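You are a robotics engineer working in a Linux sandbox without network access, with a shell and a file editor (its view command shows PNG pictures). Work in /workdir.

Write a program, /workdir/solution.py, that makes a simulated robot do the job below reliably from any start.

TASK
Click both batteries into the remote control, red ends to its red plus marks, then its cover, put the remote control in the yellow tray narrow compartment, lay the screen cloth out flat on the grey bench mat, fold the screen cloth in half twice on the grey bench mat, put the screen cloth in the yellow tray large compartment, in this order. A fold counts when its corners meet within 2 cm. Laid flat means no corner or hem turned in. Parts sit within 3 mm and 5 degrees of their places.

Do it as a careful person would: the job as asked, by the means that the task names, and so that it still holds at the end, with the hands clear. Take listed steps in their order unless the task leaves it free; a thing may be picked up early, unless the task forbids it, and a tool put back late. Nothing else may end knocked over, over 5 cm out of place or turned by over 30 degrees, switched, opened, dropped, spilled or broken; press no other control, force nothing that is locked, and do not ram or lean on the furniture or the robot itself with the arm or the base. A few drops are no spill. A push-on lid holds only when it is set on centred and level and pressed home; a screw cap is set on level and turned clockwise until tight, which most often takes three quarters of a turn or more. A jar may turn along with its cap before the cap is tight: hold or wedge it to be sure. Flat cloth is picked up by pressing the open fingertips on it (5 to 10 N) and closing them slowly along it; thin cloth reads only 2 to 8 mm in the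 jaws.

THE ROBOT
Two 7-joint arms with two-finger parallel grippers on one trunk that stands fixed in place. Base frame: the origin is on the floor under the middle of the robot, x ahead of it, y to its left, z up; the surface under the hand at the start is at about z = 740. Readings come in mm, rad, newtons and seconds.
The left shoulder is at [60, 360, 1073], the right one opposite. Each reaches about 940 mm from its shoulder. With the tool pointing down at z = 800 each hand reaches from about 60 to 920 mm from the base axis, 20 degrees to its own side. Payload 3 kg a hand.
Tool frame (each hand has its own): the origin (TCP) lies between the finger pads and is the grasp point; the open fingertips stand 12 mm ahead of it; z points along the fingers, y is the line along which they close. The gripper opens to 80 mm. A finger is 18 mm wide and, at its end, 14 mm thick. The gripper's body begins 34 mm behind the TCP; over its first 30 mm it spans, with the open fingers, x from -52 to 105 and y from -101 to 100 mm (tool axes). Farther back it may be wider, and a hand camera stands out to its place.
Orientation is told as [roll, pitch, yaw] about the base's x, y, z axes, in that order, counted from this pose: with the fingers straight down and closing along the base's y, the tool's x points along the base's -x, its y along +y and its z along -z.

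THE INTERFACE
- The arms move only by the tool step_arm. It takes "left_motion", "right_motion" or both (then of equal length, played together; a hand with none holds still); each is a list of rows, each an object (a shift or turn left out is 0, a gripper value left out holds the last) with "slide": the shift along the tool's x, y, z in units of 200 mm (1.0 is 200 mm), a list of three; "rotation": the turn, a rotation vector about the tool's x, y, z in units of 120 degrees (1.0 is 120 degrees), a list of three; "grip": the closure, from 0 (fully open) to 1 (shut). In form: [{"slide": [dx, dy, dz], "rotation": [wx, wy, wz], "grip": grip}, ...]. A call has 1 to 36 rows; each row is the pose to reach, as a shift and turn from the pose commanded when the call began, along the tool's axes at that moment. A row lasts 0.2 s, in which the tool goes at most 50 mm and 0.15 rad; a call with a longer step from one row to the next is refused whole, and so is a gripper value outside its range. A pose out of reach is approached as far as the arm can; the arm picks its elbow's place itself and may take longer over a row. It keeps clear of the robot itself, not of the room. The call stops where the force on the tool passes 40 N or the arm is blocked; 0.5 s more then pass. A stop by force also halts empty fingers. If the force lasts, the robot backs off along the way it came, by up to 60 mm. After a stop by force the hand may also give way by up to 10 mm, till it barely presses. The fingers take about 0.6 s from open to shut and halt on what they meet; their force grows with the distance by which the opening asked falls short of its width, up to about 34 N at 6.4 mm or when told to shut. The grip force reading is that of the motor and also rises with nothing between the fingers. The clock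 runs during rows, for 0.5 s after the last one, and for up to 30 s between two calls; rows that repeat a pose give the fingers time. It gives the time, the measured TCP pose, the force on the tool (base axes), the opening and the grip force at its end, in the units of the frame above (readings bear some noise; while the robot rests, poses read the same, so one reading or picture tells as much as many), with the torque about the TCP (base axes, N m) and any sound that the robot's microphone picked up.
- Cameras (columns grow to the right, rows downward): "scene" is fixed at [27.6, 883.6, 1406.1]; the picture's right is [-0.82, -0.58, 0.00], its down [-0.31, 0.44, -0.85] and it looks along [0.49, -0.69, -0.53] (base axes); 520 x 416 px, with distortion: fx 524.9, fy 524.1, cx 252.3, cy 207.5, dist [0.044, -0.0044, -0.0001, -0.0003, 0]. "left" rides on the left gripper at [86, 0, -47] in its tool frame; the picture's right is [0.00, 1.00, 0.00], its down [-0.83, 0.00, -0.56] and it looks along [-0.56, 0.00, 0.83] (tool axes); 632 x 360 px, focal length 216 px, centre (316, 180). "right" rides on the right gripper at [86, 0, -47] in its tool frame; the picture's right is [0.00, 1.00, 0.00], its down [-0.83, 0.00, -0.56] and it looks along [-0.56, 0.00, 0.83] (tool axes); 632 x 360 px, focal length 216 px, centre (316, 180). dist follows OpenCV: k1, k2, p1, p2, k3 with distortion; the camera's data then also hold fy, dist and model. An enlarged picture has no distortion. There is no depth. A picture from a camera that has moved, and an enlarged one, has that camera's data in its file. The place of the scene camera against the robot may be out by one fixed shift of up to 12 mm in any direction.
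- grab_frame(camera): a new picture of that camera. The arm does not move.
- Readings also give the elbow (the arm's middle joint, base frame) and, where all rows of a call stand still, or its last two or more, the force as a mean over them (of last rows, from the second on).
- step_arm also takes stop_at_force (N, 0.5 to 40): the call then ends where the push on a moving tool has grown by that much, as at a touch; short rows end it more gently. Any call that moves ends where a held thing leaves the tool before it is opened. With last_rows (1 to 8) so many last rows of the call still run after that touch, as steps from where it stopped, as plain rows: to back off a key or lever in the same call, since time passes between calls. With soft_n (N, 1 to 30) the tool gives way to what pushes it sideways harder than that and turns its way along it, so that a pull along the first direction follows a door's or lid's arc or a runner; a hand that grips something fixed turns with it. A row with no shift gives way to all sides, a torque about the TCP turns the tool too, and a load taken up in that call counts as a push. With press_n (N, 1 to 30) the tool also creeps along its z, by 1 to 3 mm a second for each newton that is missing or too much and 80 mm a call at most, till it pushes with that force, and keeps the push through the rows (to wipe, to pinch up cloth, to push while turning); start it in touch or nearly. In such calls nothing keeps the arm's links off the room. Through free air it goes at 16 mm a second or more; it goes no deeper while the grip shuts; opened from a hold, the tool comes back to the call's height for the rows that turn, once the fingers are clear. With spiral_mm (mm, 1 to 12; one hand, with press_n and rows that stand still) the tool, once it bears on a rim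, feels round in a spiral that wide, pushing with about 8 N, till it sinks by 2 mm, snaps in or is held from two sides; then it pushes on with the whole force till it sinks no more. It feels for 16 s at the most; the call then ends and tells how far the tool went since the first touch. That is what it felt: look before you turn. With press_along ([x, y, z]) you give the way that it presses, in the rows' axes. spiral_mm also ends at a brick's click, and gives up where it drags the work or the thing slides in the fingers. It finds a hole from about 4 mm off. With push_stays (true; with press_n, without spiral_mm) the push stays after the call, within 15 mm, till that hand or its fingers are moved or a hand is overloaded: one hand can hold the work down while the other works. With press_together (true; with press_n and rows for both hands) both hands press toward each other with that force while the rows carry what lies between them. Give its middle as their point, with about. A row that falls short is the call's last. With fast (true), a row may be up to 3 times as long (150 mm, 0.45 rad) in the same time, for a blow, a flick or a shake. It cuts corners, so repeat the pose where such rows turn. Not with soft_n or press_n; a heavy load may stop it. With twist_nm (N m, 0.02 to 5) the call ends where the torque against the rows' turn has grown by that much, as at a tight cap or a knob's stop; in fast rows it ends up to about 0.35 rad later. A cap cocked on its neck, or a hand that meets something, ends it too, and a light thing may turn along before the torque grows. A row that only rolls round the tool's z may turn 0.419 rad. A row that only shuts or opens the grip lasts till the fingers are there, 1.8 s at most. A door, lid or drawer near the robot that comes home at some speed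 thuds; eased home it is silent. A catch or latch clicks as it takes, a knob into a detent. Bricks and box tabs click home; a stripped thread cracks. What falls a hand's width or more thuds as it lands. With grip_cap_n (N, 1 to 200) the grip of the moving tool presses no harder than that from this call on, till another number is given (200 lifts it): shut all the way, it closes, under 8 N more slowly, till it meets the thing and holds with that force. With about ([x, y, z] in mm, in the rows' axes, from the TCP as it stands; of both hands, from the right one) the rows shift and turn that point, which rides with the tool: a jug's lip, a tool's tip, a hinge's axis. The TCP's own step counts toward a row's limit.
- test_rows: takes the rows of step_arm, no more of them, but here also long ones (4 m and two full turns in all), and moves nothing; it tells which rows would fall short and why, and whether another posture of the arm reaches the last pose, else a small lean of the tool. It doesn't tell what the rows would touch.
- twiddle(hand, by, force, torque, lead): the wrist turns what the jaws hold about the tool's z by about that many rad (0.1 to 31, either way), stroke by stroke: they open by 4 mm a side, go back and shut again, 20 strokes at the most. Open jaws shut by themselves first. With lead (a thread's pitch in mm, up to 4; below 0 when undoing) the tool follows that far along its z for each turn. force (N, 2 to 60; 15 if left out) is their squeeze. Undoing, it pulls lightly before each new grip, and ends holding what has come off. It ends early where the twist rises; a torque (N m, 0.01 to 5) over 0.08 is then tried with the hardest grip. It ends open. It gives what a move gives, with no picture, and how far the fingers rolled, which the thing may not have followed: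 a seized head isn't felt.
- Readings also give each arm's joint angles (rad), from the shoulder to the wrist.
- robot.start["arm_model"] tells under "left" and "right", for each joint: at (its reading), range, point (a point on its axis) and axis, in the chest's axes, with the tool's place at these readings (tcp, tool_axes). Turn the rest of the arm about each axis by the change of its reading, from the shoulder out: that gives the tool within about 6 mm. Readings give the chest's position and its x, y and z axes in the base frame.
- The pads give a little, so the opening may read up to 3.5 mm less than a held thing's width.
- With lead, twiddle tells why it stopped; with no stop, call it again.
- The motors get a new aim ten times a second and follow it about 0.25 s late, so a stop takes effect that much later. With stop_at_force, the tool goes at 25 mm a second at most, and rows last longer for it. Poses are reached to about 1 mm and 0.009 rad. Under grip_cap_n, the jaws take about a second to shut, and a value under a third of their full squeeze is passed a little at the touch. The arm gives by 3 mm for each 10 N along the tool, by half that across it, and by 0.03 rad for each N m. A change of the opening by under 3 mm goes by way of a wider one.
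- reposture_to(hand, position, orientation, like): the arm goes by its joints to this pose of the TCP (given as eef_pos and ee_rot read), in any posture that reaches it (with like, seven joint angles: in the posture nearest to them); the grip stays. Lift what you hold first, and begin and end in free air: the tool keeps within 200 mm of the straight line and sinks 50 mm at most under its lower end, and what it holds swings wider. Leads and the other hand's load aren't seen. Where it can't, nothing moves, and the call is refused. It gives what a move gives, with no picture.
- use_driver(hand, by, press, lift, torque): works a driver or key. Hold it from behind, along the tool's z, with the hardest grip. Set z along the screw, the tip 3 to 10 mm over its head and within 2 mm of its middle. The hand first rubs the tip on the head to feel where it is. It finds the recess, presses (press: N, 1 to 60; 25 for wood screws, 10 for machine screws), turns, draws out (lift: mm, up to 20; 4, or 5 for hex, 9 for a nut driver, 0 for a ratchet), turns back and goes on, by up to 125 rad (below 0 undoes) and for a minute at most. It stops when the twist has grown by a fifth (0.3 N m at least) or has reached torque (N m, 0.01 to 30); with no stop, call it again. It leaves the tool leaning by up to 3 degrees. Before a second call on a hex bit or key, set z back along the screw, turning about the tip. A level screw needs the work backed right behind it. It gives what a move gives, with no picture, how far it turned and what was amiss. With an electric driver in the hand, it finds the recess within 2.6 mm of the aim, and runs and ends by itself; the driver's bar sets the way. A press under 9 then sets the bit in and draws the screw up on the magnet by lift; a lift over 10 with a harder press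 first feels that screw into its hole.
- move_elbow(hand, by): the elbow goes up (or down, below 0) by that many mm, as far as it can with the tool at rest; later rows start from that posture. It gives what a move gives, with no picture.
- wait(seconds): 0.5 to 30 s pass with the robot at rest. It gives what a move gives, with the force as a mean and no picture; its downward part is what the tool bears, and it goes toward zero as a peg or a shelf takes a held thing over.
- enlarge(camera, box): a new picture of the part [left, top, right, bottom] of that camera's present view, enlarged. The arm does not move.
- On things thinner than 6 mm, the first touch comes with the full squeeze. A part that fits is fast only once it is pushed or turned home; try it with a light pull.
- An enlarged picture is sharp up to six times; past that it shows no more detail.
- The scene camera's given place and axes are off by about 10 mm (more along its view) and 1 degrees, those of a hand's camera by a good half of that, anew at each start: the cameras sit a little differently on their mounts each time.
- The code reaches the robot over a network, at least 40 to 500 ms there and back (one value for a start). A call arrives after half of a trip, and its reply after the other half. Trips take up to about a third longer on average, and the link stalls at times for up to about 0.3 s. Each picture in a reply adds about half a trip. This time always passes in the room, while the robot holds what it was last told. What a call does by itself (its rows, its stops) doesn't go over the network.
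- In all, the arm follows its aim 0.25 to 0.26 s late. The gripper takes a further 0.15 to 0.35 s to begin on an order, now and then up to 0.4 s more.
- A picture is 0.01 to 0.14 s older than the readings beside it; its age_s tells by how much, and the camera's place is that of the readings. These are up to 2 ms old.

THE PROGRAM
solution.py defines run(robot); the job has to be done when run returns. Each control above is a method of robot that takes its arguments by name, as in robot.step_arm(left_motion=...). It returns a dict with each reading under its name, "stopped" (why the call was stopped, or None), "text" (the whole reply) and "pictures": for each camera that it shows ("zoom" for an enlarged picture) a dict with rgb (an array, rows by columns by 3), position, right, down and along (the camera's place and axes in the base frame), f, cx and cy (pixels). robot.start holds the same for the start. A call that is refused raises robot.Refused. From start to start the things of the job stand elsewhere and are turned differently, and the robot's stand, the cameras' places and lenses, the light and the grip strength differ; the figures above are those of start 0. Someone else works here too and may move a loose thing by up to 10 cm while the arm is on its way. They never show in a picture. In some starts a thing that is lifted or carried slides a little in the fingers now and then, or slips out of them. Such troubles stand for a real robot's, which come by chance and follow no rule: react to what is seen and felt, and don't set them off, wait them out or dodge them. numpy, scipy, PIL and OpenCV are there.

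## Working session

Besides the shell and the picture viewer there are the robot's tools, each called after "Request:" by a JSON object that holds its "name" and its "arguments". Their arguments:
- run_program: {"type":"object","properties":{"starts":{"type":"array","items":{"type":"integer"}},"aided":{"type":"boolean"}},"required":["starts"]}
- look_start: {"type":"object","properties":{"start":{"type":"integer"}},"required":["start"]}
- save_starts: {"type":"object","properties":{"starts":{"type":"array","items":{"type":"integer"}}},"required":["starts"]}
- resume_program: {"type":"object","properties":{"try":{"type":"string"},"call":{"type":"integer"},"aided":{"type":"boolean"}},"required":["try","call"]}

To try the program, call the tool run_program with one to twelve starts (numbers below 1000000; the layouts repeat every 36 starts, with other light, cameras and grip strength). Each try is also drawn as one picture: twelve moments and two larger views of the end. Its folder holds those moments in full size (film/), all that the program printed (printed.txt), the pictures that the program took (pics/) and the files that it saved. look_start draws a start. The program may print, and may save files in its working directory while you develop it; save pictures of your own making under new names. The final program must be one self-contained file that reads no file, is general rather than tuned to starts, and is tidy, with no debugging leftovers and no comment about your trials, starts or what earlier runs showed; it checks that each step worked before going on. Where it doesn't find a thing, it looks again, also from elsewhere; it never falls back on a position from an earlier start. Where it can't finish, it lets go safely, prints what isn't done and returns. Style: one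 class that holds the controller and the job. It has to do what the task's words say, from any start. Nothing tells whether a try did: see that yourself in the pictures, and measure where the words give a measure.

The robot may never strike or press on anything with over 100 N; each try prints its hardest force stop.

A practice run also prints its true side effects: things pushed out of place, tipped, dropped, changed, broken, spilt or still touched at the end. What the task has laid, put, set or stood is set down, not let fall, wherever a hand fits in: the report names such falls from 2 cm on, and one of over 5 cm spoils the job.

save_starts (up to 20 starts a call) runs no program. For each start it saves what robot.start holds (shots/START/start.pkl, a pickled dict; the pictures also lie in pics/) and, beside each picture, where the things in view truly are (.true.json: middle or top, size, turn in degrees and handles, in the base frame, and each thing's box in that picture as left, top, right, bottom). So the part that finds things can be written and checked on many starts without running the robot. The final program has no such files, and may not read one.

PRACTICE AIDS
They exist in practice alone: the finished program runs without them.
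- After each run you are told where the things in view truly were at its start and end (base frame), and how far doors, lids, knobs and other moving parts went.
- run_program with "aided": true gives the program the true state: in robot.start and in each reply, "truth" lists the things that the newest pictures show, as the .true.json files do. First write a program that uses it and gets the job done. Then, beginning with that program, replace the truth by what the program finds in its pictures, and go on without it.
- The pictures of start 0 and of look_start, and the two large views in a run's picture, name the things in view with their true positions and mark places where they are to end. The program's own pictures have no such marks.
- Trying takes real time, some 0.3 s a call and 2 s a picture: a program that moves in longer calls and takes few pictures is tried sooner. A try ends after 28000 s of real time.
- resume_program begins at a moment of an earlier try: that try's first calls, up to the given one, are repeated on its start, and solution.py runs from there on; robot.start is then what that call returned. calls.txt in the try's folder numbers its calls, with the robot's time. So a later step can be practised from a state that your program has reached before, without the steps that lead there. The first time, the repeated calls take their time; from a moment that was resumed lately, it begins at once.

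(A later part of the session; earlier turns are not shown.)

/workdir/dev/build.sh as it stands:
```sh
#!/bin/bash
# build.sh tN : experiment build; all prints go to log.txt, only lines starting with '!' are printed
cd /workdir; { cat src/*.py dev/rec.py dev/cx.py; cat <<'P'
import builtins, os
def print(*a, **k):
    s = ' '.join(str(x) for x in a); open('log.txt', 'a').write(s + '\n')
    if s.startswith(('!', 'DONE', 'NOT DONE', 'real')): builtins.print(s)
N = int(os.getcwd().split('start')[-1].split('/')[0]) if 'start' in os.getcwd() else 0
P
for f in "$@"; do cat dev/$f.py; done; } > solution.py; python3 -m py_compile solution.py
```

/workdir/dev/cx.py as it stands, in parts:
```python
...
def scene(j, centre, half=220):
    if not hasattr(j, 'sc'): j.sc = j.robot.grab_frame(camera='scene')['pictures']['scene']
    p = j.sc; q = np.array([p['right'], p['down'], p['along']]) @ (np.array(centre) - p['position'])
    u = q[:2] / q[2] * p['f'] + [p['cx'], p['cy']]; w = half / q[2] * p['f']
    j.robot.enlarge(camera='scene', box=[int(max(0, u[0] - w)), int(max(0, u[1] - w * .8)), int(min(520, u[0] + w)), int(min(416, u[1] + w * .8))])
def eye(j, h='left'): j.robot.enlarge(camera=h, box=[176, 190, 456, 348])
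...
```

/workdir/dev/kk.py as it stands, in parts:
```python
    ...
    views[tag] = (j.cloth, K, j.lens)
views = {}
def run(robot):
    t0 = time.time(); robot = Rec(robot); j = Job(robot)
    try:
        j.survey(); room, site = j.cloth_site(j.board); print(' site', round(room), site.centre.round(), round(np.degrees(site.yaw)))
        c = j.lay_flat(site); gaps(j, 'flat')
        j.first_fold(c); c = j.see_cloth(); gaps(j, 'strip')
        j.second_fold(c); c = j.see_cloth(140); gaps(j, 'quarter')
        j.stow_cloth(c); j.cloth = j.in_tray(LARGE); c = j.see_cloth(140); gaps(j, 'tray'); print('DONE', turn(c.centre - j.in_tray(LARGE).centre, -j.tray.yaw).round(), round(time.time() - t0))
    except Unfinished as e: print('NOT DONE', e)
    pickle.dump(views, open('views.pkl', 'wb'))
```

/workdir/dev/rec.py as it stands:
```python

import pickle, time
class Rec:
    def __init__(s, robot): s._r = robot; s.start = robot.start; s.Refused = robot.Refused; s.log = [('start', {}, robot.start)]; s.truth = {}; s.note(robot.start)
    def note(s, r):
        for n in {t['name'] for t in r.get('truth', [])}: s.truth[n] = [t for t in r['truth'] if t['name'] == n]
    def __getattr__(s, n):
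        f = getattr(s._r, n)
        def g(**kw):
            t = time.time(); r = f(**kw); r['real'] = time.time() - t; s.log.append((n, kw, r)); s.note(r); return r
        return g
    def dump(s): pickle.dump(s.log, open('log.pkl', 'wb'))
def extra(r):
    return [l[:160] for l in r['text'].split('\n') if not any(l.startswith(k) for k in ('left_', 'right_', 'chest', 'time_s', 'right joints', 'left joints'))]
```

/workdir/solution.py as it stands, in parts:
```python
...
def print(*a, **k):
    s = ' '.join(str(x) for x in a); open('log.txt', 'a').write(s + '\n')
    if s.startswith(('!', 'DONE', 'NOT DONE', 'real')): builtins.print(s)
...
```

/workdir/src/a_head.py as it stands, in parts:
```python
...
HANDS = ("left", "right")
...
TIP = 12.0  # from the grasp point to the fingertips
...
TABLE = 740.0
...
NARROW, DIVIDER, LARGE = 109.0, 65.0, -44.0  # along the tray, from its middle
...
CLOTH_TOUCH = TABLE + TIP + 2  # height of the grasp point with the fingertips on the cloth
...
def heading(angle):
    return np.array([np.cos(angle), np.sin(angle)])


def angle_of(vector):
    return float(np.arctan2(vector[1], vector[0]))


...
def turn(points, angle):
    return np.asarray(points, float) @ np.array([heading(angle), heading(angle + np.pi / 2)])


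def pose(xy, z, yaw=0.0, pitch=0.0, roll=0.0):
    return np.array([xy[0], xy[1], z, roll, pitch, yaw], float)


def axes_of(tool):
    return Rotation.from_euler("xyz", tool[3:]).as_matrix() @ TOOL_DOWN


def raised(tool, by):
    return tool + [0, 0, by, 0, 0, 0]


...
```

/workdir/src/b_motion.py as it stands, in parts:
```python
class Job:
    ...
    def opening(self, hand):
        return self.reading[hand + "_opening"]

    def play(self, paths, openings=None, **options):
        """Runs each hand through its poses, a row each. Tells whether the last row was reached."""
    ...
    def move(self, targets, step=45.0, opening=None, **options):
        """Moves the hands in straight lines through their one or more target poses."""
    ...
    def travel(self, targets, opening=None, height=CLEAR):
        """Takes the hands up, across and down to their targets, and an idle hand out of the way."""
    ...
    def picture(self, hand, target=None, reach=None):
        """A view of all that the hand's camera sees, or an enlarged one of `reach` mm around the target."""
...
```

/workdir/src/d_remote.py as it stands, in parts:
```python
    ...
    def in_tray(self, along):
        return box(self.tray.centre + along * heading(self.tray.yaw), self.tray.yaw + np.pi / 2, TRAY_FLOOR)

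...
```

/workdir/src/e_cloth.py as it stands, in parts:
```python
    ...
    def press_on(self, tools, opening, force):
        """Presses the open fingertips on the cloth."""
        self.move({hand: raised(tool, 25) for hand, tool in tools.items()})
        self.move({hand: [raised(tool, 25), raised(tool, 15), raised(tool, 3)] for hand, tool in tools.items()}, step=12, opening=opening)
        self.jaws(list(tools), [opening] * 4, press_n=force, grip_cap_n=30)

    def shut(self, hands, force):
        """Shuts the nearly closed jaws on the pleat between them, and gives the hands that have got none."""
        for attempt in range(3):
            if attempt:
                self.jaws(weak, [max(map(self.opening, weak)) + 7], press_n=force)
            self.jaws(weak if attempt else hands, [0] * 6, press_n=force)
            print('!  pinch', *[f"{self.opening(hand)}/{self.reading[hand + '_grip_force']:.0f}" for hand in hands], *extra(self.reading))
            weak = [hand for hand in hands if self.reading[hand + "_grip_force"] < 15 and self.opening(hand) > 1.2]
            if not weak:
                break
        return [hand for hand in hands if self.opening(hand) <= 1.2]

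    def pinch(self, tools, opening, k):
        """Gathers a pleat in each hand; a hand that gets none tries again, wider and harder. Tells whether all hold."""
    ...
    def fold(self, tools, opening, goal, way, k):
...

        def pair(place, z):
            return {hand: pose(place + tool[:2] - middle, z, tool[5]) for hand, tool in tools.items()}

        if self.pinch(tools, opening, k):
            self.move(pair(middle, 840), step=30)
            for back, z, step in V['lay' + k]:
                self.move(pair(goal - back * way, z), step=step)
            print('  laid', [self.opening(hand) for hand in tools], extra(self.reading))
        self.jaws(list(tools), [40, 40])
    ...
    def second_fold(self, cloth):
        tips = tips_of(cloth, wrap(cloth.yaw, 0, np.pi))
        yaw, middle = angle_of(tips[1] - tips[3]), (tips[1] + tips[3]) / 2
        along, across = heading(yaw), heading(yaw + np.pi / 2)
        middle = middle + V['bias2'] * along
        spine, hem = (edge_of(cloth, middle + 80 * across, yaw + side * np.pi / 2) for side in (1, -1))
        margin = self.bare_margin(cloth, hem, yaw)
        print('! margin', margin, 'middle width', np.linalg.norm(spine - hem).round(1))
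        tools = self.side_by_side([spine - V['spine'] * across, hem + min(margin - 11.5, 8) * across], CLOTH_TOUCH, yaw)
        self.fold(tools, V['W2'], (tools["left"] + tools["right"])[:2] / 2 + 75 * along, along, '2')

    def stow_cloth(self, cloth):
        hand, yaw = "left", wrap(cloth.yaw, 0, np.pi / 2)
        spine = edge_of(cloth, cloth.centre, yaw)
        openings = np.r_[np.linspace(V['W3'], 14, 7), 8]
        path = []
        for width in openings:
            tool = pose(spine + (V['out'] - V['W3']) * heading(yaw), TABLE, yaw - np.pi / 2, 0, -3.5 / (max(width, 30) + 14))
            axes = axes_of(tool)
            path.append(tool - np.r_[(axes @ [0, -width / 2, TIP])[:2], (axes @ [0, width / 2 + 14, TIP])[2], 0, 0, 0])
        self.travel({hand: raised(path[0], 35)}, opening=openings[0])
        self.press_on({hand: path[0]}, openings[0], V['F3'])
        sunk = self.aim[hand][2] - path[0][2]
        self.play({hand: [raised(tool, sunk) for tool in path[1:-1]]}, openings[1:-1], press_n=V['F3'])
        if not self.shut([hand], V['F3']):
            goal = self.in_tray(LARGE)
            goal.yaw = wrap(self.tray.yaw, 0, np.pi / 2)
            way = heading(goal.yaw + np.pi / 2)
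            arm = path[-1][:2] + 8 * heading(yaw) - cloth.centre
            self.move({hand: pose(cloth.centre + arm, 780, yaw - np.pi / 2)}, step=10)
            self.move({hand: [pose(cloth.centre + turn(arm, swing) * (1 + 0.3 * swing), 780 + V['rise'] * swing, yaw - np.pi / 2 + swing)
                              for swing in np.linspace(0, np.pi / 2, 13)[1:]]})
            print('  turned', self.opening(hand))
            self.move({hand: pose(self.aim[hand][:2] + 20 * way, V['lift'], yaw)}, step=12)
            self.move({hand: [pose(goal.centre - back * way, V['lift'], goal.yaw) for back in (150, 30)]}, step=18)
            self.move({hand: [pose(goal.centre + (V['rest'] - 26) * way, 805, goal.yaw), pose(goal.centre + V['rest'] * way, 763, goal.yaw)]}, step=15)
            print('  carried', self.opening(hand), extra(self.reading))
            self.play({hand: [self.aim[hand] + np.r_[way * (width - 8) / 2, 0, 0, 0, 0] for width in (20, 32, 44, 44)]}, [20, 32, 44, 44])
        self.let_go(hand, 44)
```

View /workdir/v/a.png

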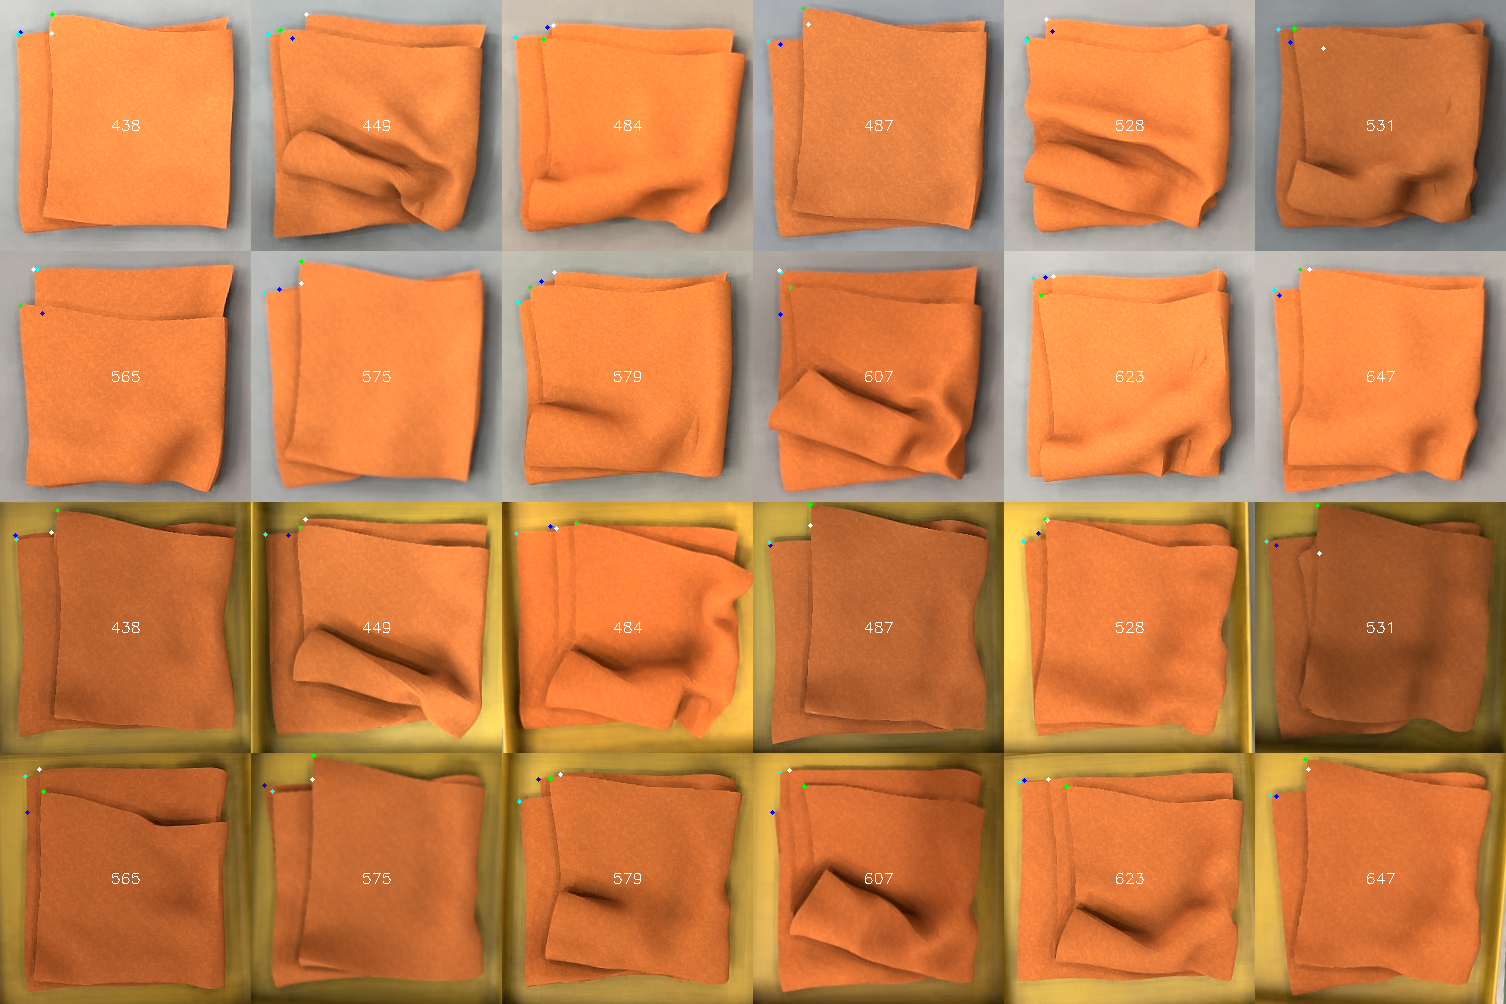

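```bash
cd /workdir
python3 - <<'E'
s=open('src/e_cloth.py').read()
s=s.replace('''        def pair(place, z):
            return {hand: pose(place + tool[:2] - middle, z, tool[5]) for hand, tool in tools.items()}

        if self.pinch(tools, opening, k):
            self.move(pair(middle, 840), step=30)
            for back, z, step in V['lay' + k]:
                self.move(pair(goal - back * way, z), step=step)
''','''        def pair(place, z, stretch=V['stretch' + k]):
            return {hand: pose(place + (tool[:2] - middle) * stretch, z, tool[5]) for hand, tool in tools.items()}

        peek(self, k, 'before', way, middle)
        if self.pinch(tools, opening, k):
            peek(self, k, 'pinched', way, middle)
            self.move(pair(middle, 785, 1), step=15)
            peek(self, k, 'low', way, middle)
            self.move(pair(middle, 840), step=30)
            for back, z, step in V['lay' + k]:
                self.move(pair(goal - back * way, z), step=step)
                peek(self, k, z, way, middle)
''')
a=s.index("        openings = np.r_[np.linspace(V['W3']"); b=s.index("            goal = self.in_tray(LARGE)")
s=s[:a]+'''        if V['carry'] == 'scoop':
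            openings = np.r_[np.linspace(V['W3'], 14, 7), 8]
            path = []
            for width in openings:
                tool = pose(spine + (V['out'] - V['W3']) * heading(yaw), TABLE, yaw - np.pi / 2, 0, -3.5 / (max(width, 30) + 14))
                axes = axes_of(tool)
                path.append(tool - np.r_[(axes @ [0, -width / 2, TIP])[:2], (axes @ [0, width / 2 + 14, TIP])[2], 0, 0, 0])
            self.travel({hand: raised(path[0], 35)}, opening=openings[0])
            self.press_on({hand: path[0]}, openings[0], V['F3'])
            sunk = self.aim[hand][2] - path[0][2]
            self.play({hand: [raised(tool, sunk) for tool in path[1:-1]]}, openings[1:-1], press_n=V['F3'])
            held, twist, rest = not self.shut([hand], V['F3']), -np.pi / 2, 100 - V['W3']
        else:
            path = [pose(spine - V['in3'] * heading(yaw), CLOTH_TOUCH + 2, yaw)]
            held, twist, rest = self.pinch({hand: path[0]}, V['W3'], '3'), 0, 82 - V['in3']
        peek(self, '3', 'pinched', heading(yaw), cloth.centre)
        if held:
'''+s[b:]
s=s.replace("780, yaw - np.pi / 2)}","780, yaw + twist)}").replace("yaw - np.pi / 2 + swing)","yaw + twist + swing)").replace("V['lift'], yaw)}","V['lift'], yaw + twist + np.pi / 2)}")
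s=s.replace("            way = heading(goal.yaw + np.pi / 2)\n","            way = heading(goal.yaw + np.pi / 2)\n            goal.yaw += twist + np.pi / 2\n").replace("V['rest']","rest")
s=s.replace("way * (width - 8) / 2,","way * (width - 8) / 2 * (twist != 0),")
s=s.replace("            print('  turned', self.opening(hand))\n","            peek(self, '3', 'turned', heading(yaw + np.pi / 2), cloth.centre)\n")
s=s.replace("            self.move({hand: [pose(goal.centre + (rest - 26)","            peek(self, '3', 'rim', way, goal.centre)\n            self.move({hand: [pose(goal.centre + (rest - 26)")
s=s.replace("            print('  carried', self.opening(hand), extra(self.reading))\n","            peek(self, '3', 'laid', way, goal.centre)\n")
open('src/e_cloth.py','w').write(s)
s=open('/workdir/dev/kk.py').read()
s=s.replace("views = {}\n",'''views = {}
def peek(j, k, tag, way, middle):
    f = lambda L: ' '.join('(%d %d)' % tuple(d) for d in np.round(L))
    if tag == 'before': j.K0 = np.array(j.robot.truth['screen cloth'][0]['own_corners'])[:, :2]; return
    if k == '1' and tag not in ('pinched', 'low') or tag in (900, 865): return
    if tag == 'low': views[k + 'low'] = [j.picture(h) for h in HANDS]
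    elif tag == 'pinched': eye(j)
    else: scene(j, np.r_[middle, 830 if tag == 930 else 770], 170)
    K = np.array(j.robot.truth['screen cloth'][0]['own_corners'])[:, :2]
    if k == '3': print('  c', tag, f(turn(K[1:] - K[0], -angle_of(way))), j.opening('left'))
    elif tag in ('pinched', 'low'): print('  f' + k, tag, ((K - j.K0) @ way).round(), [j.opening(h) for h in HANDS], [j.reading[h + '_wrist_force'] for h in HANDS])
    else: print('  f' + k, tag, [j.opening(h) for h in HANDS])
''')
open('/workdir/dev/kk.py','w').write(s)
s=open('src/e_cloth.py').read().replace("print('!  pinch'","print('  pinch'").replace("print('! margin'","print('  margin'"); open('src/e_cloth.py','w').write(s)
E
cat > dev/k1.py <<'E'
L0 = [(175, 930, 30), (175, 900, 30), (115, 865, 20), (0, 762, 20)]
V = dict(flat=0.93, slack=15, lay1=L0, lay2=L0, bias1=-8, inset=18, W1=50, F1=11, F2=10, F3=8, step=8, bias2=5, spine=12, W2=56, stretch1=1, stretch2=1,
         W3=64, out=8, lift=812, rise=0, carry='scoop', in3=5)
V.update([{}, dict(spine=4, carry='along'), dict(spine=22, W3=80), dict(W2=76, carry='along', in3=12), dict(spine=4, W2=76, F2=7, W3=80), dict(stretch2=1.05, carry='along', W3=76)][N // 36 % 6])
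E
dev/build.sh k1 kk; python3 -c "
L=[16,27,3,11,17,24,25,31,6,19,35,35]; print([l+36*(18+i%6) for i,l in enumerate(L)])"
```

```text
[664, 711, 723, 767, 809, 852, 673, 715, 726, 775, 827, 863]
```

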